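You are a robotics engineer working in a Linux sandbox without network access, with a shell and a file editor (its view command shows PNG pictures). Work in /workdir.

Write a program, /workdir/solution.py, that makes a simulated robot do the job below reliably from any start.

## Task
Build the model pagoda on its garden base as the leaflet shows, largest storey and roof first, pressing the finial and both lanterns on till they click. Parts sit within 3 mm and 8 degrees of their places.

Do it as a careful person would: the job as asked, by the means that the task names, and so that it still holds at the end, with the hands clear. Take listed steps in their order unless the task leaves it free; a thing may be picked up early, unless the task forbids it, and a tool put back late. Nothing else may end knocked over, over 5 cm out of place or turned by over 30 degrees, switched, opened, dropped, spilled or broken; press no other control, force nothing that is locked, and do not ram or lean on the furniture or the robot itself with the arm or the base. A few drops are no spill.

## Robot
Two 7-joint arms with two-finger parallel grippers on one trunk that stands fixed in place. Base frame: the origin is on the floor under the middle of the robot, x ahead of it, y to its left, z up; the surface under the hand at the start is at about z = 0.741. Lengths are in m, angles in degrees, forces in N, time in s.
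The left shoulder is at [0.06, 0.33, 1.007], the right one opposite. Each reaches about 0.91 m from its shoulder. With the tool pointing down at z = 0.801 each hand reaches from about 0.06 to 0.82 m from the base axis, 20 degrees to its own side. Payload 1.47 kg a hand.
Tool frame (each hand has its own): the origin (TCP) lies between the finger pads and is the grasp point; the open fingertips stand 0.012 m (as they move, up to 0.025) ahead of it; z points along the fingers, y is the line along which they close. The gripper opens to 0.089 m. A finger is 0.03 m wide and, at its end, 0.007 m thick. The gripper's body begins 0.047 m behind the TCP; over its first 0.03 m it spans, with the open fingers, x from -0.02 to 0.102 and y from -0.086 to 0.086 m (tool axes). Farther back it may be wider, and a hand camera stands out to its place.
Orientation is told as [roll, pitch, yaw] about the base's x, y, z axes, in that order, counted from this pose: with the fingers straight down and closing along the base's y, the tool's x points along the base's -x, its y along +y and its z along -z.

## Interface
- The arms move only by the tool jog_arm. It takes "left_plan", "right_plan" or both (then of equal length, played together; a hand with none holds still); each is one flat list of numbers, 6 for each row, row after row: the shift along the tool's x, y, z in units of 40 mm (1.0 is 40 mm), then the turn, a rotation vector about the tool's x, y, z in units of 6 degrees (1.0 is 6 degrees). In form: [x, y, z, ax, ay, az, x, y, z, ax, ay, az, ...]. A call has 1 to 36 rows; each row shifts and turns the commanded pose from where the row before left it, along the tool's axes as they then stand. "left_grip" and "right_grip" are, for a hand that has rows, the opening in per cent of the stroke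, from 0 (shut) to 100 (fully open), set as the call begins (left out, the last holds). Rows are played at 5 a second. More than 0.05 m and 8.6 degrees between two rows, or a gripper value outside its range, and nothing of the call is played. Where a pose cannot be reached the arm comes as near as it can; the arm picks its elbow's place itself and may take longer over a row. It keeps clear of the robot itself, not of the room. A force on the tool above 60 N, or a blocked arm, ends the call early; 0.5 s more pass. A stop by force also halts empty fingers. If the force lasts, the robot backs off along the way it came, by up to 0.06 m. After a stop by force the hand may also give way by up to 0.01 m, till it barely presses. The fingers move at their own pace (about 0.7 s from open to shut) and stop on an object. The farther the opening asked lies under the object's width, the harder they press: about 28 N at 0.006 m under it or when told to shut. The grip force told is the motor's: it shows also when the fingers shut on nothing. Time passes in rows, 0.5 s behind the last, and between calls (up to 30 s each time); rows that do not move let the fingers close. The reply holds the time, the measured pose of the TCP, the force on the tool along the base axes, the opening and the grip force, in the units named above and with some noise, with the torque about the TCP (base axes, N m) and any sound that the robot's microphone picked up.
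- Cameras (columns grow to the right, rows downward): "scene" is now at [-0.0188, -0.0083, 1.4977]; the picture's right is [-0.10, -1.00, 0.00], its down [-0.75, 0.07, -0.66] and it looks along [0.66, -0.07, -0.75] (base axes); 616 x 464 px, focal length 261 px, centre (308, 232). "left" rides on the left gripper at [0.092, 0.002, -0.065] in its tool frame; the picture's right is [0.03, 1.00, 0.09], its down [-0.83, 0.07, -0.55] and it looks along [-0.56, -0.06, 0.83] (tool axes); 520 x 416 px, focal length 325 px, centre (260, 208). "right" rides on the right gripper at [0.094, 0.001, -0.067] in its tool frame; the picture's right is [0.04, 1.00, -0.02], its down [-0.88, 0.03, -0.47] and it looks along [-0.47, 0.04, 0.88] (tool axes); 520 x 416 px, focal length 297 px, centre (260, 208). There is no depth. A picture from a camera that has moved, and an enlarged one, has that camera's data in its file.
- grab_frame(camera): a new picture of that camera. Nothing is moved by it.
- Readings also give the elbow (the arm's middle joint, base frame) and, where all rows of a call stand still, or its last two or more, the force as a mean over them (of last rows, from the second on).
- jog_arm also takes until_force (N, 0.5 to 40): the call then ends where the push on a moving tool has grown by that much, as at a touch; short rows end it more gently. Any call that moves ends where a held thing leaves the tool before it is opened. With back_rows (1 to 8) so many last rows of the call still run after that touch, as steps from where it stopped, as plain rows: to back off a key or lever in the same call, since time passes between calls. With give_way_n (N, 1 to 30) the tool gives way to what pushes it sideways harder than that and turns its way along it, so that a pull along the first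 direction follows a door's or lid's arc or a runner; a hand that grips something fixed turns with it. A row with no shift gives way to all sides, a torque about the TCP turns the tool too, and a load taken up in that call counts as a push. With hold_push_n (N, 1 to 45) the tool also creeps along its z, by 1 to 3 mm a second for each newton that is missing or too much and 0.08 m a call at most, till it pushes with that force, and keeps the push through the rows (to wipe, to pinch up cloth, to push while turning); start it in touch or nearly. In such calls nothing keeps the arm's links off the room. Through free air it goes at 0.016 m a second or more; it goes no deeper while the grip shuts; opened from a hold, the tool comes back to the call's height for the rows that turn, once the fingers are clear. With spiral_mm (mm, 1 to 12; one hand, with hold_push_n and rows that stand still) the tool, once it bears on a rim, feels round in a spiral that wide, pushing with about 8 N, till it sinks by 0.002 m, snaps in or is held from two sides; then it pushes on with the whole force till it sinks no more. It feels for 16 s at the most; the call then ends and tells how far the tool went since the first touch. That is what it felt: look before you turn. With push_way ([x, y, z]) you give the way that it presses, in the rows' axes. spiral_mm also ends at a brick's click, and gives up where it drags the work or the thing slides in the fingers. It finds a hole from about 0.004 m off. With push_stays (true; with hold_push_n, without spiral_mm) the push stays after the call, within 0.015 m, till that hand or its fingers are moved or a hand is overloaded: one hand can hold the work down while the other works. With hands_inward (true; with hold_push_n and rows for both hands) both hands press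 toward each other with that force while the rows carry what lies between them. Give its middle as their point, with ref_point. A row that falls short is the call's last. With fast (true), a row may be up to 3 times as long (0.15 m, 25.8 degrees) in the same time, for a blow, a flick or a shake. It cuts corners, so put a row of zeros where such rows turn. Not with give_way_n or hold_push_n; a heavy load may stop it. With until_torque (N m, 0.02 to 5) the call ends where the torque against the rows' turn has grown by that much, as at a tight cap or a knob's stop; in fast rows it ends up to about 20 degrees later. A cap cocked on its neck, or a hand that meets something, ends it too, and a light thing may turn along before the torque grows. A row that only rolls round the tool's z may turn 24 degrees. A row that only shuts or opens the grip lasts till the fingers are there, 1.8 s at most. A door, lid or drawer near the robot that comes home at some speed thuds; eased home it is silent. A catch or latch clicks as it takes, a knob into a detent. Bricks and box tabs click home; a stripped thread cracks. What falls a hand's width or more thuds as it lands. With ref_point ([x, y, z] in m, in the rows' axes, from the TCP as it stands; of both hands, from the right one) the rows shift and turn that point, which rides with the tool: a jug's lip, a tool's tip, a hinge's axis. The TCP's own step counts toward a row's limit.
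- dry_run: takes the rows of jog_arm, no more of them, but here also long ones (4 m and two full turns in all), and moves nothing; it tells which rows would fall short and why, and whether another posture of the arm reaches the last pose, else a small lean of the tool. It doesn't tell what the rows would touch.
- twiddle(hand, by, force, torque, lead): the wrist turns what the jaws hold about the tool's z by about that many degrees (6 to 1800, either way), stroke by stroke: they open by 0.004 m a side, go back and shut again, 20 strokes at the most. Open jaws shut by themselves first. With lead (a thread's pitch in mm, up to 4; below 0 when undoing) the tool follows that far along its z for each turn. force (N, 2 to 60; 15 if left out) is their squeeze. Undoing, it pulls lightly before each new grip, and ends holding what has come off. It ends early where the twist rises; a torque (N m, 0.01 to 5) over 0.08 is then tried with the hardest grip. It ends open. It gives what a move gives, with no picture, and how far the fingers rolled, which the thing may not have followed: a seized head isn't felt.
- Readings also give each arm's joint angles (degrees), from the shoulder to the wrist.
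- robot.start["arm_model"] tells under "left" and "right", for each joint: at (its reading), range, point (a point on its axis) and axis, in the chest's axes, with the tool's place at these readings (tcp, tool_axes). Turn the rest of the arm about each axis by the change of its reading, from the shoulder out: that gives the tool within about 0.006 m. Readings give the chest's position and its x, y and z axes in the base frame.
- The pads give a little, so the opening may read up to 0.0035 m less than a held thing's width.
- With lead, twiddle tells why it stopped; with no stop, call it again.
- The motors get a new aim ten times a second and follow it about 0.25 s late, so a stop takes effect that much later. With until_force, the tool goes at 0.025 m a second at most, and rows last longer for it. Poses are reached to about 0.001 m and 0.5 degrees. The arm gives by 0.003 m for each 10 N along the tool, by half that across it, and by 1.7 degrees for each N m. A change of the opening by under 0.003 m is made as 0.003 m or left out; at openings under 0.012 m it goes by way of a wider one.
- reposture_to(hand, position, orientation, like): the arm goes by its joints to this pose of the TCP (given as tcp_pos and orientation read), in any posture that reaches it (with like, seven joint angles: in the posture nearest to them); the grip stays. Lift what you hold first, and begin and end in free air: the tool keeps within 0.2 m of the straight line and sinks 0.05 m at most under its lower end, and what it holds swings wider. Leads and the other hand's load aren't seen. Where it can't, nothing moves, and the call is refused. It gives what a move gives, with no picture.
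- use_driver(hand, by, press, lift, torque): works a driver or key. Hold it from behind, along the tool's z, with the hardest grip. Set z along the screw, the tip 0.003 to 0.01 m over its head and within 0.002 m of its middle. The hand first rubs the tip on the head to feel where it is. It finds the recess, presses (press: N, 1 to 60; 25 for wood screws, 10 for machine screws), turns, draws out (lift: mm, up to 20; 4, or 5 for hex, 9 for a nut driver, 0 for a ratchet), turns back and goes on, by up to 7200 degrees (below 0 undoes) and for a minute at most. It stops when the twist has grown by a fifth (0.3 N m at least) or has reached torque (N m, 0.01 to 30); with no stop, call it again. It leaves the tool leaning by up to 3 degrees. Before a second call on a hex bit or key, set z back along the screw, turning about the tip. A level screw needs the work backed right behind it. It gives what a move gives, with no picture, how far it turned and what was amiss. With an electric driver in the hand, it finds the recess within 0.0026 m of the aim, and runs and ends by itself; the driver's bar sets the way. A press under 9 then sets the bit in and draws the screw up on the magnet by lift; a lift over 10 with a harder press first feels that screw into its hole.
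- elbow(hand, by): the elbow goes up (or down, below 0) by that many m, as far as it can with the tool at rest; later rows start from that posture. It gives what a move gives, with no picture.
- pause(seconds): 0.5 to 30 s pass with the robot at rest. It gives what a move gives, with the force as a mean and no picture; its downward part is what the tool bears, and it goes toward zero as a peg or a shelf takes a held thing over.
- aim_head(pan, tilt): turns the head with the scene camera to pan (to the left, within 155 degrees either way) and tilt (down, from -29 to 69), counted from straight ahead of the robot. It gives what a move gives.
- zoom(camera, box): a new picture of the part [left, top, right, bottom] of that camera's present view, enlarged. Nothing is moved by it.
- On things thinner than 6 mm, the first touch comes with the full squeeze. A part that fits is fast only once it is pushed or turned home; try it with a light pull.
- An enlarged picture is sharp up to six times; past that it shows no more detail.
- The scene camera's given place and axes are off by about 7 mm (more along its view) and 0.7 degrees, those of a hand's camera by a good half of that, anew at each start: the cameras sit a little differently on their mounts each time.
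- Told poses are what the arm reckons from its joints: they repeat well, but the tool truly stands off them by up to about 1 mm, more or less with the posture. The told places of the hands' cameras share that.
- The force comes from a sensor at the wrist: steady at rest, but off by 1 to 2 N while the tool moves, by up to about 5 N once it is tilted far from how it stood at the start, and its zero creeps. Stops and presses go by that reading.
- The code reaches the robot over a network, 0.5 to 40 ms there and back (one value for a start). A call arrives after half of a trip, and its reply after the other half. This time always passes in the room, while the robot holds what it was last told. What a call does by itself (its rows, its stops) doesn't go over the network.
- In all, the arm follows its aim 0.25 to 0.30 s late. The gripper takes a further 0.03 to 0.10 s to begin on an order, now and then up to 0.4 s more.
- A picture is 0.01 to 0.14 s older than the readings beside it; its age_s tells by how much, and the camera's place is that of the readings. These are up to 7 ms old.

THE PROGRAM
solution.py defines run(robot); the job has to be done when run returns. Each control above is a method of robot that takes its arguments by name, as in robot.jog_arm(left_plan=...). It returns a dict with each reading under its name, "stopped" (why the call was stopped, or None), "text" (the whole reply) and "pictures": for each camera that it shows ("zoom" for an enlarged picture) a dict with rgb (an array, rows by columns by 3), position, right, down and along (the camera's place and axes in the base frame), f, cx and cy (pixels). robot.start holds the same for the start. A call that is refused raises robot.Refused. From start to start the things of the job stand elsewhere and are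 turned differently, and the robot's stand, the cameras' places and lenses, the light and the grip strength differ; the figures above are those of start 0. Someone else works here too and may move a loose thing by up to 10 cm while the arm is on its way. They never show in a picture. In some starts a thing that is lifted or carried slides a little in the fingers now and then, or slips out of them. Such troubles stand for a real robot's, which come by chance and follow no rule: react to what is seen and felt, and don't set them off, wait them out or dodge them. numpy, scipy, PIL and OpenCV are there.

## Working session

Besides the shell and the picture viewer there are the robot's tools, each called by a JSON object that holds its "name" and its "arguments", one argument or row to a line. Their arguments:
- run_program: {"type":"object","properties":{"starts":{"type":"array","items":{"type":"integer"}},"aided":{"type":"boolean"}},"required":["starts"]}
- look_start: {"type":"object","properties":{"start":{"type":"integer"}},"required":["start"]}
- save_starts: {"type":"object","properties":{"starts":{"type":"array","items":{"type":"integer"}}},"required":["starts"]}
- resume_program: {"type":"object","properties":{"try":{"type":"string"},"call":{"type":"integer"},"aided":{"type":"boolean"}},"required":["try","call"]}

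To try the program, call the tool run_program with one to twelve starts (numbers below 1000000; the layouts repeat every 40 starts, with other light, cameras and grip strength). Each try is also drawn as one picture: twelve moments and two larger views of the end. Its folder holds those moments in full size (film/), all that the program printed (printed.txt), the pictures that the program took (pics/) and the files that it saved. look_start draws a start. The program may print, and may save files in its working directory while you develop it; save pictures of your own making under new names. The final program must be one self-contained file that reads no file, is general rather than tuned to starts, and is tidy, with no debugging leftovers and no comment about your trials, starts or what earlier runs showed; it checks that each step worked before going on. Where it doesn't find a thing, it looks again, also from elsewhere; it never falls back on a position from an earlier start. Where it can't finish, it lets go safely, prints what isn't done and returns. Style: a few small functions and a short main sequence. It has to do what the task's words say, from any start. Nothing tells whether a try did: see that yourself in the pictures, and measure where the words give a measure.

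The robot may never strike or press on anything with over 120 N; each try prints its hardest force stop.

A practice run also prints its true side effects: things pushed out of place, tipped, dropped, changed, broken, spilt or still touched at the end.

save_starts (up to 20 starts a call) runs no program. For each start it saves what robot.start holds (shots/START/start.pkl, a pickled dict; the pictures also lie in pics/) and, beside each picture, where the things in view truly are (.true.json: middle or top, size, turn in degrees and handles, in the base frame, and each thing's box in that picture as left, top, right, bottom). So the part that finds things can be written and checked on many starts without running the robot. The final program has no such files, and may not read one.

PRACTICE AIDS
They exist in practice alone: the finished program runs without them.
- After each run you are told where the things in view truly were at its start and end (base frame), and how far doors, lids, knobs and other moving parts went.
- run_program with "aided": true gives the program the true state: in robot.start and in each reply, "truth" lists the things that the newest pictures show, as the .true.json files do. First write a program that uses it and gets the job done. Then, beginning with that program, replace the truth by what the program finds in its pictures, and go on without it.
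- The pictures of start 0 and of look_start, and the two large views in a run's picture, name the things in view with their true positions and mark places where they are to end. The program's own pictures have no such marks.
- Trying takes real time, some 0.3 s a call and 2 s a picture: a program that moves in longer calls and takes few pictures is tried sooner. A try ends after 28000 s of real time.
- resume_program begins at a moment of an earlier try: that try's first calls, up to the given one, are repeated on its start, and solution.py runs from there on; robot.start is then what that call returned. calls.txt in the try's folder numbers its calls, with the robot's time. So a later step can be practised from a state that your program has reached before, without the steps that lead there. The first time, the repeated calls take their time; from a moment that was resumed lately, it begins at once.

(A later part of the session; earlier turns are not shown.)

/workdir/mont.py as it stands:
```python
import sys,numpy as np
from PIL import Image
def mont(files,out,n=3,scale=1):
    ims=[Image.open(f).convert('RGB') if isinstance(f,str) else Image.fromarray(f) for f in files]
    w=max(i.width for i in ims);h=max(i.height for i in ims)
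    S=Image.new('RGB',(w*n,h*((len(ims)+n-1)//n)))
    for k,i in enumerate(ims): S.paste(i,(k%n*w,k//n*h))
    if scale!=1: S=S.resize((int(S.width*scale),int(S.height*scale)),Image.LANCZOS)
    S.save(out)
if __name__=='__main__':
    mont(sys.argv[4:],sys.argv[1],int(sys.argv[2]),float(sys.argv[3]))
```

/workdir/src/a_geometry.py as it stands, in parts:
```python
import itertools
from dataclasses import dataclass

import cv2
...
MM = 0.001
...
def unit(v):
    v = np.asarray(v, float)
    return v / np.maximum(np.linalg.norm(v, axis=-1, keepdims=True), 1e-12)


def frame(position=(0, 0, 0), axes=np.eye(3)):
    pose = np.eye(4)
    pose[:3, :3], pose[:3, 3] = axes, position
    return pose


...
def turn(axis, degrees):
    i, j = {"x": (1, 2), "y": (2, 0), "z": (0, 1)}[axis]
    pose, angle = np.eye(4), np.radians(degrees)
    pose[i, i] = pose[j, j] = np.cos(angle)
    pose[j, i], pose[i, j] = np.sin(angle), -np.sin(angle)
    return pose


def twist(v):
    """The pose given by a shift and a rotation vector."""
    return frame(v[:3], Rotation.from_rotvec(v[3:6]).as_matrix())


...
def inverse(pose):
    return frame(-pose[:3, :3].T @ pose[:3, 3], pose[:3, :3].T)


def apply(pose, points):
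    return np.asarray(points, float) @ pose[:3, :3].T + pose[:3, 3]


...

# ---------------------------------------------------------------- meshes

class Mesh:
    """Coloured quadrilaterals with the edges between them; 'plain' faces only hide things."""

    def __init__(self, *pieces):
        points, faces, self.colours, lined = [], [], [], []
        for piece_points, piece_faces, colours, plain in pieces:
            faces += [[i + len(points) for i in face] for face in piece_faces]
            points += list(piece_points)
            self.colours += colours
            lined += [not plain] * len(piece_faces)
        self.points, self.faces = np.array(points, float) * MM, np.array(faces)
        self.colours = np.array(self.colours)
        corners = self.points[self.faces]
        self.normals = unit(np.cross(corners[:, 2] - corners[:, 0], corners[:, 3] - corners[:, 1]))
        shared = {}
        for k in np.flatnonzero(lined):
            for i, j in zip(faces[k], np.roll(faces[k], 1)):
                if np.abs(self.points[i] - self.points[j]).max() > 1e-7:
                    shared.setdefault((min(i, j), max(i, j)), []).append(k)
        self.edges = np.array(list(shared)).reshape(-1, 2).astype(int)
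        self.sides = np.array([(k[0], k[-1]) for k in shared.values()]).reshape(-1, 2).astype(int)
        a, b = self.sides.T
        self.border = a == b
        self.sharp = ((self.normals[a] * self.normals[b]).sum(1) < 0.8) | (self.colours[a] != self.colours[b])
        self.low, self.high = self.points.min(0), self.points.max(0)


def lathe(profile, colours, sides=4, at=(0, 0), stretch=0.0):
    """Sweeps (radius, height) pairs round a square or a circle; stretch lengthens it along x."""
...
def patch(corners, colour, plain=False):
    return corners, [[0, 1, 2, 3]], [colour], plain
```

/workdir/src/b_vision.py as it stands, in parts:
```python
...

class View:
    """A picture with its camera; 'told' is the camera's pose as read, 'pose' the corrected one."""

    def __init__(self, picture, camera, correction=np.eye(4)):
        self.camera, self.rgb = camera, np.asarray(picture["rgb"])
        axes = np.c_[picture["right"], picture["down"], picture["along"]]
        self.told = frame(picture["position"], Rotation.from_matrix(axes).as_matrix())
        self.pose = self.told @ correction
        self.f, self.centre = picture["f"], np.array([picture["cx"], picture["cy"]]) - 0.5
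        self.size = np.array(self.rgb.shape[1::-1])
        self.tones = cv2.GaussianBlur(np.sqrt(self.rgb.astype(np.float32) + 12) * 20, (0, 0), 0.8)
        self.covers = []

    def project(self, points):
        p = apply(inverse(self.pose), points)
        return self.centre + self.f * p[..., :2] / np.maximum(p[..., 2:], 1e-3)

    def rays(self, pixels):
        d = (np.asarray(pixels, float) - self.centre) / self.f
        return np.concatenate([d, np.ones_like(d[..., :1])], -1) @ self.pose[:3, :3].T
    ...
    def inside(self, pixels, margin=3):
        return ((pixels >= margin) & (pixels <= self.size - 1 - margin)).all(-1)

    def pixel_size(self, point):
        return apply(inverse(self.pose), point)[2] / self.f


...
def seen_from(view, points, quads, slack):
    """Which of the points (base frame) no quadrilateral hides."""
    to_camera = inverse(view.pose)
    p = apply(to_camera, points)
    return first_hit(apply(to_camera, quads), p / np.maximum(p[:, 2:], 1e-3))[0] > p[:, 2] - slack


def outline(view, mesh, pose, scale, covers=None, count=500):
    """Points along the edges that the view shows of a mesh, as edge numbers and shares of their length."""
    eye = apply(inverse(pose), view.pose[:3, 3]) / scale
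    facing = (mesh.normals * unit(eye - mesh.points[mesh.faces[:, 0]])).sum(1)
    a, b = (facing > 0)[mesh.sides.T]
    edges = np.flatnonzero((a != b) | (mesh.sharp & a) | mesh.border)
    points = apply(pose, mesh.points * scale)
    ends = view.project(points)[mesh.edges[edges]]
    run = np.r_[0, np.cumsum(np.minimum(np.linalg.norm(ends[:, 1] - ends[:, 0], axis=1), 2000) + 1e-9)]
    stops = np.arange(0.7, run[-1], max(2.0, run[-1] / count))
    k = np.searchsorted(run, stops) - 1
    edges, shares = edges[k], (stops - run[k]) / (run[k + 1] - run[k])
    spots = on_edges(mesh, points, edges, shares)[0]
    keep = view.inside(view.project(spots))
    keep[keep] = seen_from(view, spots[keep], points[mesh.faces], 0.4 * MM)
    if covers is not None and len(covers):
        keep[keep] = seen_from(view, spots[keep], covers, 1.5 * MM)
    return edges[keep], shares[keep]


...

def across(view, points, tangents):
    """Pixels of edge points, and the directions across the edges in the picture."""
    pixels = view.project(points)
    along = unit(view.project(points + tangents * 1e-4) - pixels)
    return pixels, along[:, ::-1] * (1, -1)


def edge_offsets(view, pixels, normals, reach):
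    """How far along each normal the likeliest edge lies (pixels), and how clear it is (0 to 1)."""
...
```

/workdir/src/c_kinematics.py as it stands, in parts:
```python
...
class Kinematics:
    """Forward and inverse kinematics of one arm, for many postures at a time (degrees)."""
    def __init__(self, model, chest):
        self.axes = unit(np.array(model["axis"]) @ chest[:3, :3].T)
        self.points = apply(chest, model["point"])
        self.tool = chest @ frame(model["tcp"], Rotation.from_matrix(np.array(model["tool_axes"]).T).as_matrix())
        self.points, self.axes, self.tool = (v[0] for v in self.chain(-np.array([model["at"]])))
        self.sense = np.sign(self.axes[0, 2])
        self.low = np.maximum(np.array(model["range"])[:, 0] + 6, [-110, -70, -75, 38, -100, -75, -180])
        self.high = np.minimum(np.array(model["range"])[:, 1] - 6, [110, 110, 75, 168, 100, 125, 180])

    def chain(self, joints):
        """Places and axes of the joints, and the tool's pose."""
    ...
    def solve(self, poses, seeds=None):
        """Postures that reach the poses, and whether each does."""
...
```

View /workdir/pics/m.png

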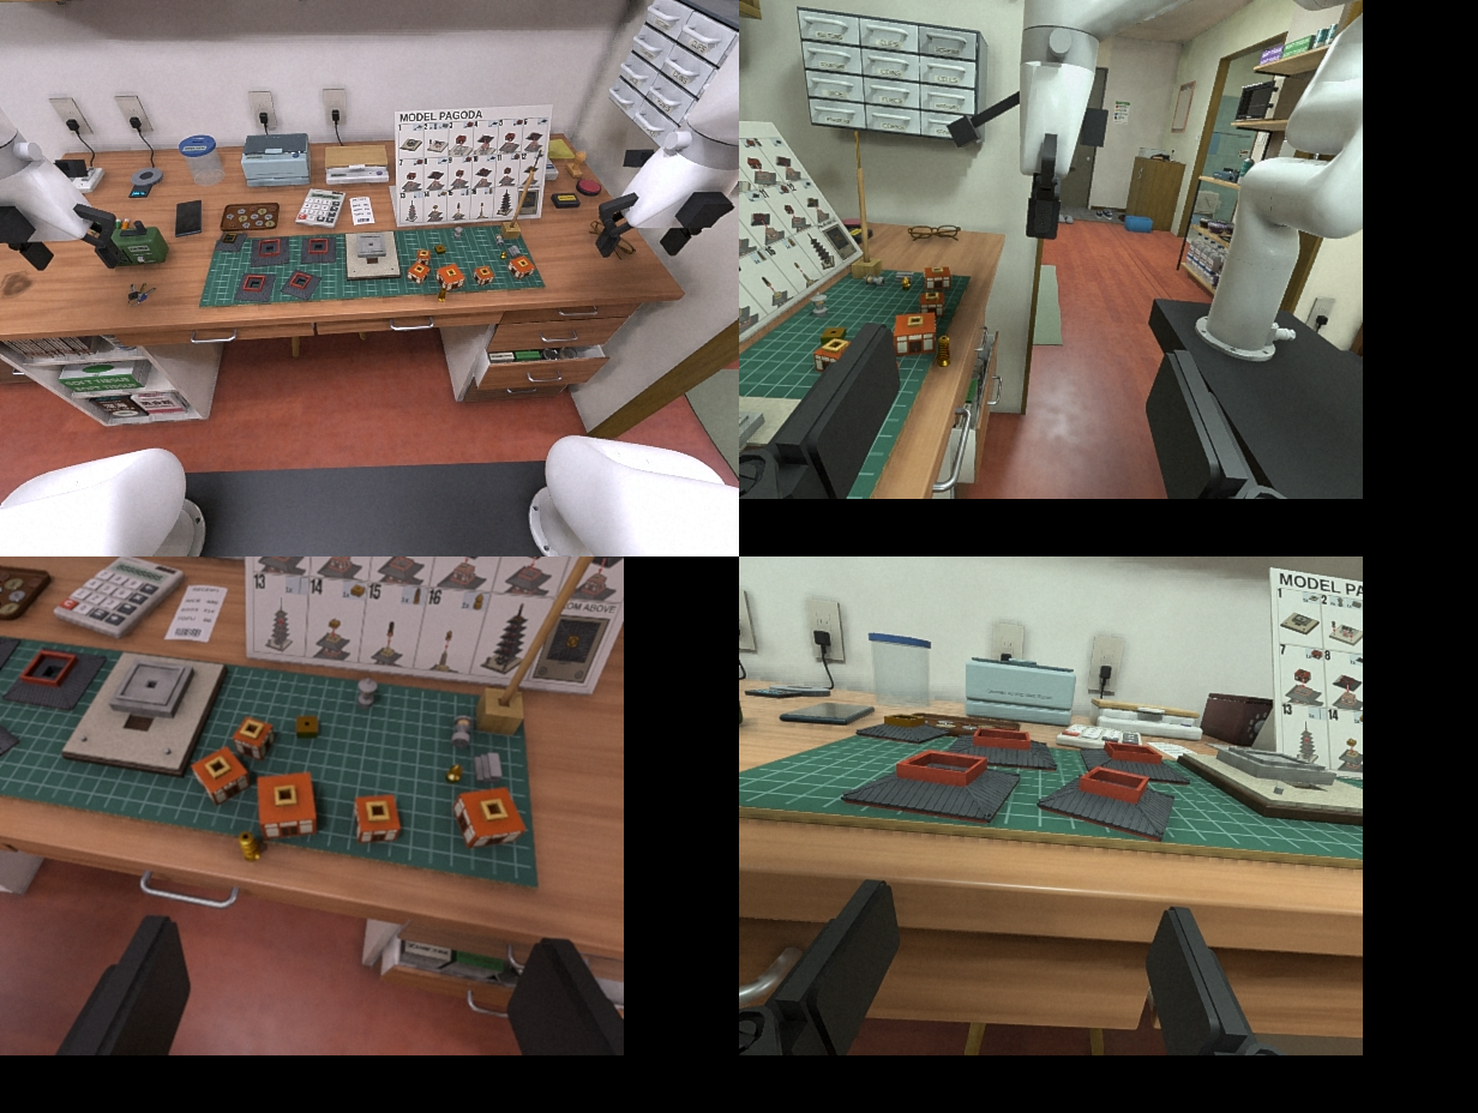

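```bash
cd /workdir && sed -n '/fine/,$p' runs/009_start10/printed.txt | cut -c1-150 | head -56; cd dev; python3 -c "
from shape import *
exec(open('../src/c_kinematics.py').read())
S=pickle.load(open('../shots/10/start.pkl','rb'))
print(S.keys())
K=Kinematics(S['arm_model']['right'],frame(S['chest position'],np.array(S['chest axes']).T))
print(K.points,K.axes,K.tool,S['arm_model']['right']['range'])
"
```

```text
fine
ik [25. 32. -0. 84. -0. 64. -5.] [ True] 0.008
repost [0.6197, -0.0695, 0.9001] [24.1, 31.9, 1.1, 84.2, -0.5, 63.9, -4.8] 22.7 0.99
   err [-0.  -0.6 -0.1  0.1  0.1 -0. ] fk [ 0.3  0.3  0.1 -0.   0.1  0.1]
zero [ 0.2 -0.3  0.1] [-0.1, 0.0, -150.1] [24.1, 32.0, 1.0, 84.1, -0.5, 63.9, -4.7]
zero [ 0.1 -0.4  0.2] [-0.1, 0.0, -150.1] [24.1, 32.0, 1.0, 84.1, -0.5, 63.9, -4.7]
go right [ 0.62 -0.07  0.9 ] err [-0.1 -0.8 -0.1] 0.14 None [24.0, 31.9, 1.0, 84.2, -0.5, 63.9, -4.8] F [0.1, 0.1, -0.1] w 0.0889 t 24.9 0.52
go right [ 0.62 -0.07  0.9 ] err [-0.2  0.9 -0.1] 0.47 None [24.3, 32.2, 1.0, 83.7, -0.9, 64.3, -4.8] F [0.0, -0.2, -0.1] w 0.0889 t 25.7 0.63
go right [ 0.62 -0.07  0.9 ] err [ 0.1  0.1 -0.2] 0.17 None [24.2, 32.1, 1.0, 83.9, -0.7, 64.1, -4.7] F [-0.2, 0.0, 0.0] w 0.0889 t 26.4 0.49
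go right [ 0.62 -0.07  0.9 ] err [ 0.7 -1.   1.1] 0.33 None [23.8, 31.9, 1.2, 84.1, -0.3, 63.9, -5.2] F [-0.1, 0.2, 0.1] w 0.0889 t 27.1 0.5
go right [ 0.62 -0.07  0.9 ] err [-0.4 -0.1  0.5] 0.44 None [24.2, 31.7, 1.0, 84.5, -0.6, 63.5, -4.4] F [0.2, 0.0, 0.3] w 0.0889 t 27.9 0.55
go right [ 0.62 -0.07  0.9 ] err [-0.1  0.4 -2. ] 0.3 None [24.0, 32.3, 1.2, 83.9, -0.5, 64.0, -4.9] F [0.4, -0.3, -0.1] w 0.0889 t 28.7 0.48
down [ 0.1 -0.8  1.3] [-0.1, 0.0, -150.0] [24.1, 32.2, 1.1, 84.3, -0.5, 63.6, -4.7]
down [ 0.1 -0.8  1.4] [-0.1, 0.0, -150.0] [24.1, 32.3, 1.1, 84.5, -0.5, 63.3, -4.7]
down [ 0.5 -0.7  1.3] [-0.1, 0.0, -150.0] [24.1, 32.4, 1.1, 84.6, -0.6, 63.0, -4.7]
down [ 0.4 -0.6  0.7] [-0.1, 0.0, -150.0] [24.1, 32.5, 1.1, 84.7, -0.6, 62.8, -4.7]
down [ 0.6 -0.5  0.5] [-0.1, 0.0, -150.0] [24.1, 32.7, 1.1, 84.8, -0.6, 62.5, -4.7]
down [ 0.5 -0.6  1.3] [-0.1, 0.0, -150.0] [24.1, 32.8, 1.1, 85.0, -0.6, 62.2, -4.7]
down [ 0.2 -0.7  0.6] [-0.1, 0.0, -150.0] [24.1, 32.8, 1.1, 85.2, -0.6, 62.0, -4.7]
down [-0.  -0.6  1. ] [-0.1, 0.0, -150.0] [24.1, 32.9, 1.1, 85.4, -0.6, 61.7, -4.7]
down [-0.1 -0.5  1.1] [-0.1, 0.0, -150.0] [24.1, 33.1, 1.1, 85.6, -0.6, 61.4, -4.7]
down [ 0.1 -0.8  1.2] [-0.1, 0.0, -150.0] [24.1, 33.2, 1.1, 85.8, -0.6, 61.1, -4.7]
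side [ 0.9 -0.2  0.9] [-0.1, 0.0, -150.0] [24.0, 33.3, 1.1, 85.4, -0.6, 61.2, -4.7]
side [ 1.  -0.3  1. ] [-0.1, 0.0, -150.0] [24.0, 33.3, 1.1, 85.5, -0.6, 61.2, -4.7]
side [ 1.  -0.3  1. ] [-0.1, 0.0, -150.0] [24.0, 33.3, 1.1, 85.5, -0.6, 61.2, -4.7]
side [ 0.9 -0.2  1. ] [-0.1, 0.0, -150.0] [24.0, 33.3, 1.1, 85.5, -0.6, 61.2, -4.7]
side [ 1.6 -0.5  1.2] [-0.1, -0.1, -150.0] [24.1, 33.5, 1.1, 85.2, -0.6, 61.4, -4.7]
side [ 1.5 -0.3  0.9] [-0.1, 0.0, -150.0] [24.0, 33.5, 1.1, 85.2, -0.6, 61.3, -4.7]
side [ 2.9 -0.5  1. ] [-0.1, 0.0, -150.0] [24.1, 33.8, 1.1, 84.8, -0.6, 61.5, -4.6]
side [ 3.  -0.6  0.8] [-0.1, 0.0, -150.0] [24.1, 33.7, 1.1, 84.8, -0.6, 61.5, -4.6]
side [ 2.9 -0.5  0.8] [-0.1, 0.0, -150.0] [24.1, 33.7, 1.1, 84.8, -0.6, 61.5, -4.6]
side [ 2.  -0.2  0.5] [-0.1, 0.0, -150.0] [24.0, 33.5, 1.1, 85.1, -0.6, 61.3, -4.7]
side [ 2.3 -0.5  0.9] [-0.1, 0.0, -150.0] [24.1, 33.6, 1.1, 85.0, -0.6, 61.4, -4.7]
side [ 1.6 -0.4  0.8] [-0.1, 0.0, -150.0] [24.0, 33.5, 1.1, 85.3, -0.6, 61.3, -4.7]
side [ 1.6 -0.6  1. ] [-0.1, 0.0, -150.0] [24.1, 33.5, 1.2, 85.2, -0.6, 61.3, -4.7]
side [ 1.6 -0.6  1. ] [-0.1, 0.0, -150.0] [24.1, 33.5, 1.2, 85.2, -0.6, 61.3, -4.7]
side [ 0.2 -0.3  1.1] [-0.1, 0.0, -150.0] [24.0, 33.2, 1.1, 85.7, -0.6, 61.1, -4.7]
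side [ 0.3 -0.4  1.1] [-0.1, 0.0, -150.0] [24.0, 33.2, 1.1, 85.7, -0.6, 61.1, -4.7]
sidey [ 0.3 -0.4  1.1] [-0.1, 0.0, -150.0] [24.0, 33.2, 1.1, 85.7, -0.6, 61.1, -4.7]
sidey [ 0.3 -0.4  1.1] [-0.1, 0.0, -150.0] [24.0, 33.2, 1.1, 85.7, -0.6, 61.1, -4.7]
sidey [-0.3  0.5  1. ] [-0.1, 0.0, -150.0] [23.9, 33.1, 1.1, 85.8, -0.6, 61.1, -4.8]
sidey [-0.2  0.4  1. ] [-0.1, 0.0, -150.0] [23.9, 33.1, 1.1, 85.8, -0.6, 61.1, -4.8]
sidey [0.7 1.2 1. ] [-0.1, 0.0, -150.0] [23.9, 33.3, 1.1, 85.5, -0.6, 61.2, -4.8]
sidey [0.7 1.2 1. ] [-0.1, 0.0, -150.0] [23.9, 33.3, 1.1, 85.5, -0.6, 61.2, -4.8]
sidey [0.7 1.2 1. ] [-0.1, 0.0, -150.0] [23.9, 33.3, 1.1, 85.5, -0.6, 61.2, -4.8]
sidey [-0.1  0.6  1. ] [-0.1, 0.0, -150.0] [23.9, 33.1, 1.1, 85.8, -0.6, 61.1, -4.8]
sidey [ 0.1 -0.6  1.2] [-0.1, 0.0, -150.0] [24.0, 33.2, 1.2, 85.7, -0.6, 61.1, -4.7]
sidey [ 0.1 -0.5  1.3] [-0.1, 0.0, -150.0] [24.0, 33.2, 1.2, 85.7, -0.6, 61.1, -4.7]
updown [-0.1 -0.5  1.2] [-0.1, 0.0, -150.0] [23.9, 33.2, 1.4, 85.8, -0.7, 61.1, -4.6]
updown [ 0.1 -0.1  1.4] [-0.1, 0.0, -150.0] [23.7, 33.2, 1.6, 85.8, -0.9, 61.0, -4.5]
updown [ 0.1 -0.8  0.4] [-0.1, 0.0, -150.0] [23.6, 33.2, 1.8, 85.7, -1.0, 61.2, -4.4]
                                                                                                                                                      
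dict_keys(['stopped', 'text', 't', 'left_tcp_pos', 'left_orientation', 'left_contact_force', 'left_wrist_torque', 'left_width', 'left_grasp_force', 'left_joint angles', 'left_elbow', 'right_tcp_pos', 'right_orientation', 'right_contact_force', 'right_wrist_torque', 'right_width', 'right_grasp_force', 'right_joint angles', 'right_elbow', 'chest position', 'chest axes', 'head pan, tilt', 'pictures', 'arm_model'])
[[ 0.06  -0.33   1.007]
 [ 0.06  -0.33   1.007]
 [ 0.06  -0.33   1.3  ]
 [ 0.113 -0.33   1.3  ]
 [ 0.035 -0.33   1.643]
 [ 0.035 -0.33   1.643]
 [-0.041 -0.33   1.74 ]] [[ 0.  0.  1.]
 [-0.  1.  0.]
 [ 0.  0.  1.]
 [-0.  1. -0.]
 [ 0.  0.  1.]
 [-0.  1.  0.]
 [ 0.  0.  1.]] [[-1.     0.     0.    -0.041]
 [-0.    -1.     0.    -0.33 ]
 [ 0.     0.     1.     1.889]
 [ 0.     0.     0.     1.   ]] [[-175.0, 175.0], [-116.0, 118.0], [-175.0, 175.0], [-3.0, 181.0], [-175.0, 175.0], [-95.0, 178.0], [-175.0, 175.0]]
```

```bash
cd /workdir && python3 - <<'E'
import re
s=open('src/a_geometry.py').read()
s=s.replace("import itertools\nfrom dataclasses import dataclass\n","import copy\nimport functools\nimport heapq\nimport itertools\nfrom dataclasses import dataclass\n")
s=s.replace("def __init__(self, *pieces):","def __init__(self, pieces, mm):").replace("np.array(points, float) * MM","np.array(points, float) * mm")
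s=s.replace("# ---------------------------------------------------------------- meshes","# ---------------------------------------------------------------- meshes for seeing, boxes for keeping clear")
s+='''

def box(x, y, z):
    """A box between these limits (mm; one number means either way), as the map from a cube."""
    limits = np.array([(-v, v) if np.isscalar(v) else sorted(v) for v in (x, y, z)]) * MM
    return frame(limits.mean(1), np.diag(np.ptp(limits, axis=1) / 2))


def box_faces(boxes):
    points, faces = lathe([(1, -1), (1, 1)], "any")[:2]
    cube = np.array(points)[faces + [[3, 2, 1, 0], [4, 5, 6, 7]]]
    return np.concatenate([apply(one, cube) for one in boxes])


def clearances(moving, fixed, most=20 * MM):
    """For each set of moving boxes and each fixed box, the gap between them (below 0: they overlap)."""
    offsets = moving[:, :, None, :3, 3] - fixed[:, :3, 3]
    spans = np.abs(moving[..., :3, :3]).sum(-1)[:, :, None] + np.abs(fixed[:, :3, :3]).sum(-1)
    k, a, b = np.nonzero((np.abs(offsets) - spans < most).all(-1))
    edges = np.concatenate([moving[k, a, :3, :3], fixed[b, :3, :3]], 2)
    ways = unit(edges.transpose(0, 2, 1))
    ways = np.concatenate([ways, unit(np.cross(ways[:, :3, None], ways[:, None, 3:]).reshape(-1, 9, 3) + 1e-9)], 1)
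    gaps = np.abs(ways @ offsets[k, a, b, :, None])[..., 0] - np.abs(ways @ edges).sum(2)
    result = np.full((len(moving), len(fixed)), most)
    np.minimum.at(result, (k, b), gaps.max(1))
    return result
'''
open('src/a_geometry.py','w').write(s)
s=open('src/c_kinematics.py').read()
s=s.replace("[-110, -70, -75, 38, -100, -75, -180]","[-110, -70, -75, 38, -100, -86, -180]")
s+='''
    def link_boxes(self, joints):
        """Boxes round the upper arm, the elbow and the forearm, and the tool's pose."""
        points, axes, tool = self.chain(joints)
        boxes = []
        for at, along, hinge, size in ((2, 2, 3, box(65, 80, (-330, 0))), (3, 4, 3, box((-130, 65), 105, 70)),
                                       (5, 4, 5, box(50, 70, (-342, 45)))):
            pose = np.tile(np.eye(4), (len(tool), 1, 1))
            pose[:, :3] = np.stack([np.cross(axes[:, hinge], axes[:, along]), axes[:, hinge], axes[:, along],
                                    points[:, at]], 2)
            boxes.append(pose @ size)
        return np.stack(boxes, 1), tool

    def strain(self, joints):
        """How awkward postures are: near a joint's limit, or with the wrist twisted."""
        room = np.minimum(joints - self.low, self.high - joints)
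        return 0.6 * np.exp(-room / 8).sum(1) + (joints[:, 4] / 130) ** 2 + (joints[:, 6] / 230) ** 2


def fingertips(width):
    """How far the fingertips stand ahead of the TCP at this opening."""
    return np.sqrt(0.055 ** 2 - (width / 2 - 0.009) ** 2) - 0.03004


def hand_boxes(width):
    """The fingers, gripper, camera and wrist in the tool frame."""
    y, tip = width / 2 / MM, fingertips(width) / MM
    finger = [(15.5, y, y + 7.2, tip - 41, tip), (8.5, y + 7, y + 13.5, tip - 41, tip - 6),
              (15, y + 1, y + 19, tip - 54, tip - 39), (12, y + 13, y + 34, -48, tip - 48),
              (13, y + 28, min(88, y + 50), -75, tip - 57)]
    body = [box(24, 54, (-75, -45)), box(33, 55, (-115, -72)), box(46, 52, (-295, -112)),
            box((-62, -30), 24, (-124, -79)), box((72, 115), 19, (-104, -61)), box((30, 80), 9, (-132, -86))]
    return np.array([box(x, (side * a, side * b), (c, d)) for x, a, b, c, d in finger for side in (-1, 1)] + body)
'''
open('src/c_kinematics.py','w').write(s)
E
git init -q . 2>/dev/null; mv src/b_vision.py src/c_vision.py; mv src/c_kinematics.py src/d_kinematics.py
cat > src/b_shapes.py <<'E'
# ---------------------------------------------------------------- the kit (mm at nominal size, from each foot up)

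ROUND = 30


@dataclass
class Shape:
    pieces: list
    boxes: list
    colour: str = "any"
    period: int = 360      # it looks the same after a turn by so many degrees
    bands: tuple = ()      # where it can be gripped: (width, length, lowest, highest)
    seat: float = 0.0      # the height at which it bears the next part
    entry: float = 0.0     # how far above the seat that part first meets it


def tiers(*steps):
    """Stacked square boxes, each given by its half width and its top."""
    return [box(half, half, (low, high)) for (half, high), (_, low) in zip(steps, ((0, 0),) + steps)]


def storey(half, height):
    top = height + 5.9
    walls = lathe([(5.25, 0), (half, 0), (half, height), (9.35, height), (9.35, top - 1.2), (8.15, top),
                   (6.45, top), (5.25, top - 1.2), (5.25, 0)], ["orange"] * 3 + ["wood"] * 4 + ["any"])
    panels = [(0.41, 0.84, 0.18, 0.66, "white"), (-0.84, -0.41, 0.18, 0.66, "white"), (-0.3, 0.3, 0.1, 0.65, "any"),
              (0.41, 0.84, 0.74, 0.93, "white"), (-0.84, -0.41, 0.74, 0.93, "white"), (-0.3, 0.3, 0.74, 0.93, "white")]
    painted = [patch(apply(turn("z", side), np.array([(1, a, c), (1, b, c), (1, b, d), (1, a, d)])
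                           * (half + 0.05, half, height)), colour)
               for a, b, c, d, colour in panels for side in range(0, 360, 90)]
    return Shape([walls, *painted], tiers((half, height), (9.35, top)), "orange", 90,
                 ((2 * half, 2 * half, 0, height),), height, 5.9)


def roof(eave, rim, inner, colour):
    profile = [(9.7, 0), (eave, 0), (eave, 2.5), (rim, 13.1), (rim, 20), (inner, 20), (inner, 11), (9.7, 11), (9.7, 0)]
    colours = ["any", "any", "slate", colour, colour, colour, "slate", "any"]
    return Shape([lathe(profile, colours)], tiers((eave, 8), ((eave + rim) / 2, 12.8), (rim, 20)), colour, 90,
                 ((2 * rim, 2 * rim, 13.1, 20),), 11, 9)


def stair():
    side = [(10.6, 0), (-10.6, 0), (-10.6, 5.65), (-5.2, 5.65), (-5.2, 9.45), (0.1, 9.45), (0.1, 13.25), (10.6, 13.25)]
    steps = ([(x, y, z) for x, z in side for y in (-14.4, 14.4)],
             [[i + 1, i, (i + 2) % 16, (i + 3) % 16] for i in range(0, 16, 2)], ["stone"] * 8, False)
    flanks = [patch([(a, 14.4 * s, 0), (b, 14.4 * s, 0), (b, 14.4 * s, z), (a, 14.4 * s, z)][::-s], "stone", True)
              for s in (-1, 1) for (a, z), (b, _) in zip(side[2::2], side[3::2])]
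    return Shape([steps, *flanks], [box(10.6, 14.4, (0, 13.25))], "stone", 360, ((28.8, 16, 0, 11),))


def lantern():
    profile = [(2.9, 0), (8.55, 0), (8.55, 7.9), (4.3, 9.8), (4.3, 16.55), (7.6, 18.45), (7.6, 20.4), (5.6, 20.4),
               (5.6, 27.1), (9.5, 27.1), (9.7, 28.5), (2.7, 32.9), (3.0, 34.7), (0.6, 37.6), (0, 37.6)]
    return Shape([lathe(profile, ["stone"] * 7 + ["any"] + ["stone"] * 6, 20)], tiers((9.2, 31), (3, 37.6)),
                 "stone", ROUND, ((19.4, 8, 22, 34), (17.1, 8, 0, 8)))


def block():
    profile = [(4, 0), (10.75, 0), (11.55, 0.8), (11.55, 11.5), (2.87, 11.5), (2.87, 1.1), (4, 0)]
    return Shape([lathe(profile, "gold")], tiers((11.55, 11.5)), "gold", 90, ((23.1, 23.1, 0, 11.5),), 11.5)


def ringed_spire():
    rings = [(r + dr, z + dz) for r, z in np.linspace((7.6, 8.5), (6.3, 35.5), 9) for dr, dz in ((0, 0), (-1.6, 1.7))]
    profile = [(2.7, 0), (8.6, 0), (8.6, 2), (5.5, 6), *rings[:-1], (5, 38), (2.7, 38), (2.7, 0)]
    return Shape([lathe(profile, "gold", 16)], tiers((8.6, 5), (7.2, 38)), "gold", ROUND, ((14.4, 8, 8, 36),), 38)


def finial():
    profile = [(2.6, 0), (6.6, 0), (6.45, 8.65), (3.6, 10.5), (6.0, 14.4), (6.1, 16.3), (5.7, 18.3), (3.2, 21.25),
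               (0.7, 24), (0, 24)]
    return Shape([lathe(profile, "gold", 20)], tiers((6.6, 20), (4, 24)), "gold", ROUND, ((13.2, 8, 0, 8.65),))


def pillar():
    profile = [(0, 0), (4.8, 0), (4.8, 208), (2.2, 208), (2.2, 263), (0, 263)]
    return Shape([lathe(profile, ["wood"] * 3 + ["gold"] * 2, 20)], tiers((4.8, 208), (2.2, 263)), "wood", ROUND,
                 ((4.4, 8, 225, 263),))


def holder():
    return Shape([lathe([(19, 0), (19, 28), (5.6, 28), (5.6, 0)], "wood")], tiers((19, 28)), "wood", 90)


def garden_base():
    ground = [lathe([(66.6, 0), (66.6, 10.1), (0, 10.1)], "any", at=(-21.2, 0), stretch=12.4)[:3] + (True,),
              lathe([(65.3, 10.1), (65.3, 13.4), (0, 13.4)], "gravel", at=(-21.2, 0), stretch=12.4)]
    plinth = lathe([(36.5, 13.4), (36.5, 24.9), (29.85, 24.9), (29.85, 27.2), (25.9, 27.2), (25.7, 24.8), (6.5, 24.8),
                    (5.2, 23.5), (5.2, 13.4)], ["stone"] * 7 + ["any"])
    pegs = [lathe([(2.8, 13.4), (2.8, 17.4), (2.3, 17.9), (0, 17.9)], "any", 12, (-81.6, y)) for y in (-48.2, 48.2)]
    recess = patch([(-58.7, -14.9, 13.45), (-36.5, -14.9, 13.45), (-36.5, 14.9, 13.45), (-58.7, 14.9, 13.45)], "any")
    boxes = [box((-100.2, 57.8), 66.6, (0, 13.4)), box(36.5, 36.5, (0, 24.9)), box(30, 30, (0, 27.2)),
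             box((-85, -78), (45, 51), (0, 18)), box((-85, -78), (-51, -45), (0, 18))]
    return Shape([*ground, plinth, *pegs, recess], boxes, "gravel", 360, (), 24.8, 2.4)


def cutting_mat():
    top = patch([(-111.7, -410, 0), (111.7, -410, 0), (111.7, 410, 0), (-111.7, 410, 0)], "green")
    return Shape([top], [box(112, 410.5, (-50, 0))], "green")


def leaflet():
    lean = turn("y", 28)
    page = patch(apply(lean, [(0, 205, 0), (0, -205, 0), (0, -205, 303), (0, 205, 303)]), "any")
    return Shape([page], [lean @ box((-5, 150), 212, (-20, 310))])


class Thing:
    """A shape at its true size, and where it is."""

    def __init__(self, name, shape, scale=1.0, pose=None):
        self.name, self.shape, self.pose, self.mm = name, shape, pose, scale * MM
        self.mesh = Mesh(shape.pieces, self.mm)
        self.boxes = np.diag([scale, scale, scale, 1]) @ np.array(shape.boxes)
        self.middle = (self.mesh.low + self.mesh.high) / 2
        self.radius = np.linalg.norm(self.mesh.points - self.middle, axis=1).max()

    def centre(self):
        return apply(self.pose, self.middle)

    def points(self):
        return apply(self.pose, self.mesh.points)

    def faces(self):
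        return self.points()[self.mesh.faces]

    def at(self, pose):
        twin = copy.copy(self)
        twin.pose = pose
        return twin
E
python3 - <<'E'
s=open('/workdir/src/c_vision.py').read()
a=s.index('class View'); b=s.index('    def project')
s=s[:a]+'''class View:
    """A picture with its camera's pose, and the faces of whatever may hide things in it."""

    def __init__(self, rgb, pose, f, centre, white, covers):
        self.rgb, self.pose, self.f, self.centre, self.white, self.covers = rgb, pose, f, centre, white, covers
        self.size = np.array(rgb.shape[1::-1])

    @functools.cached_property
    def tones(self):
        return cv2.GaussianBlur(np.sqrt(self.rgb.astype(np.float32) + 12) * 20, (0, 0), 0.8)

'''+s[b:]
s=s.replace('''        return apply(inverse(self.pose), point)[2] / self.f
''','''        return np.maximum(apply(inverse(self.pose), point)[..., 2], 0.02) / self.f

    def crop(self, point, pixel_size, half):
        """The part of the view round a point, with pixels of the given size there."""
        factor, middle = self.pixel_size(point) / pixel_size, self.project(point)
        side = int(round((2 * half + 1) / factor))
        factor = (2 * half + 1) / side
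        rgb = cv2.resize(cv2.getRectSubPix(self.rgb, (side, side), tuple(middle)), (2 * half + 1,) * 2,
                         interpolation=cv2.INTER_AREA if factor < 1 else cv2.INTER_CUBIC)
        return View(rgb, self.pose, self.f * factor, half + (self.centre - middle) * factor, self.white, self.covers)
''')
a=s.index('def outline'); b=s.index('def across')
s=s[:a]+'''def outline(view, thing, covers=(), count=400):
    """Points on the edges that the view shows of a thing, and the edges' directions, in the thing's frame."""
    mesh, points = thing.mesh, thing.points()
    eye = apply(inverse(thing.pose), view.pose[:3, 3])
    a, b = ((mesh.normals * (eye - mesh.points[mesh.faces[:, 0]])).sum(1) > 0)[mesh.sides.T]
    edges = mesh.edges[(a != b) | ((mesh.sharp | mesh.border) & a)]
    ends = view.project(points)[edges]
    run = np.r_[0, np.cumsum(np.minimum(np.linalg.norm(ends[:, 1] - ends[:, 0], axis=1), 2000) + 1e-9)]
    stops = np.arange(0.7, run[-1], max(2.0, run[-1] / count))
    k = np.searchsorted(run, stops) - 1
    first, last = mesh.points[edges[k].T]
    spots = first + (last - first) * ((stops - run[k]) / (run[k + 1] - run[k]))[:, None]
    placed = apply(thing.pose, spots)
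    keep = view.inside(view.project(placed))
    for quads, slack in ((points[mesh.faces], 0.4 * MM), (covers, 1.0 * MM)):
        if len(quads):
            keep[keep] = seen_from(view, placed[keep], quads, slack)
    return spots[keep], unit(last - first)[keep]


'''+s[b:]
s=s.replace('''def across(view, points, tangents):
    """Pixels of edge points, and the directions across the edges in the picture."""
    pixels = view.project(points)
    along = unit(view.project(points + tangents * 1e-4) - pixels)''','''def across(view, pose, points, tangents):
    """Pixels of edge points, and the directions across the edges in the picture."""
    pixels = view.project(apply(pose, points))
    along = unit(view.project(apply(pose, points + tangents * 1e-4)) - pixels)''')
s+='''

class Sighting:
    """The picture's edges that lie nearest to a thing's outline."""

    def __init__(self, view, thing, others, reach):
        self.view, self.thing = view, thing
        self.points, tangents = outline(view, thing, covers_of(view, thing, others))
        pixels, self.normals = across(view, thing.pose, self.points, tangents)
        self.sizes = view.pixel_size(apply(thing.pose, self.points))
        self.reach, offsets, self.clear = 2.0, np.zeros(0), np.zeros(0)
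        if len(pixels):
            self.reach = max(2.0, reach / np.median(self.sizes))
            offsets, self.clear = edge_offsets(view, pixels, self.normals, self.reach)
        self.found = pixels + self.normals * offsets[:, None]
        self.weights = self.clear / (0.16 + (0.1 * MM / self.sizes) ** 2) * 30 / (30 + len(pixels))

    def misses(self):
        return ((self.view.project(apply(self.thing.pose, self.points)) - self.found) * self.normals).sum(1)


def covers_of(view, thing, others):
    return np.concatenate([view.covers] + [other.faces() for other in others if other.mesh is not thing.mesh])


def adjust(arrange, x, spreads, sightings, tolerance=0.3):
    """One robust least-squares step; arrange(x) puts things and cameras in place, x is 0 within its spreads."""
    def misses(values):
        arrange(values)
        return np.concatenate([sighting.misses() for sighting in sightings])

    now, step, eye = misses(x), np.zeros(len(x)), np.eye(len(x))
    slopes = np.array([(misses(x + row * spreads * 1e-3) - now) * 1e3 for row in eye])
    weights = np.concatenate([sighting.weights for sighting in sightings])
    widths = np.concatenate([np.full(len(s.points), s.reach * tolerance) for s in sightings])
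    for k in range(6):
        trusted = slopes * weights / (1 + ((now + step @ slopes) / widths / (2 if k < 2 else 1)) ** 2) ** 2
        step = -np.linalg.solve(trusted @ slopes.T + eye, trusted @ now + x / spreads)
    arrange(x + step * spreads)
    return x + step * spreads


def fit(freedoms, views, others=(), reaches=(2.0, 1.5, 1.0, 0.7, 0.5)):
    """Moves things onto their edges in the views; each has a pivot and six spreads (mm, degrees) about it."""
    things, views = [thing for thing, _, _ in freedoms], [copy.copy(view) for view in views if view.tones.size]
    poses, eyes = [thing.pose for thing in things], [view.pose for view in views]
    spreads = np.concatenate([np.r_[np.multiply(s[:3], MM), np.radians(s[3:])] for _, _, s in freedoms]
                             + [np.full(3 * len(views), 0.3 * MM)])

    def arrange(x):
        for (thing, pivot, _), pose, motion in zip(freedoms, poses, x[:6 * len(things)].reshape(-1, 6)):
            thing.pose = pivot @ twist(motion) @ inverse(pivot) @ pose
        for view, eye, offset in zip(views, eyes, x[6 * len(things):].reshape(-1, 3)):
            view.pose = frame(offset) @ eye

    x = np.zeros(len(spreads))
    for reach in reaches:
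        x = adjust(arrange, x, spreads, [Sighting(view, thing, [*things, *others], reach * MM)
                                         for view in views for thing in things])
'''
open('/workdir/src/c_vision.py','w').write(s)
E
cd dev; python3 - <<'E'
import pickle,numpy as np,sys
sys.path.insert(0,'..')
from mont import mont
ims=[]
for s in (1,2,3,5,7,12,18,23,29,31,36,38):
    S=pickle.load(open(f'../shots/{s}/start.pkl','rb'))['pictures']
    ims.append(S['right']['rgb'])
mont(ims,'../pics/m.png',4,.85)
E
```

```text
(no output)
```

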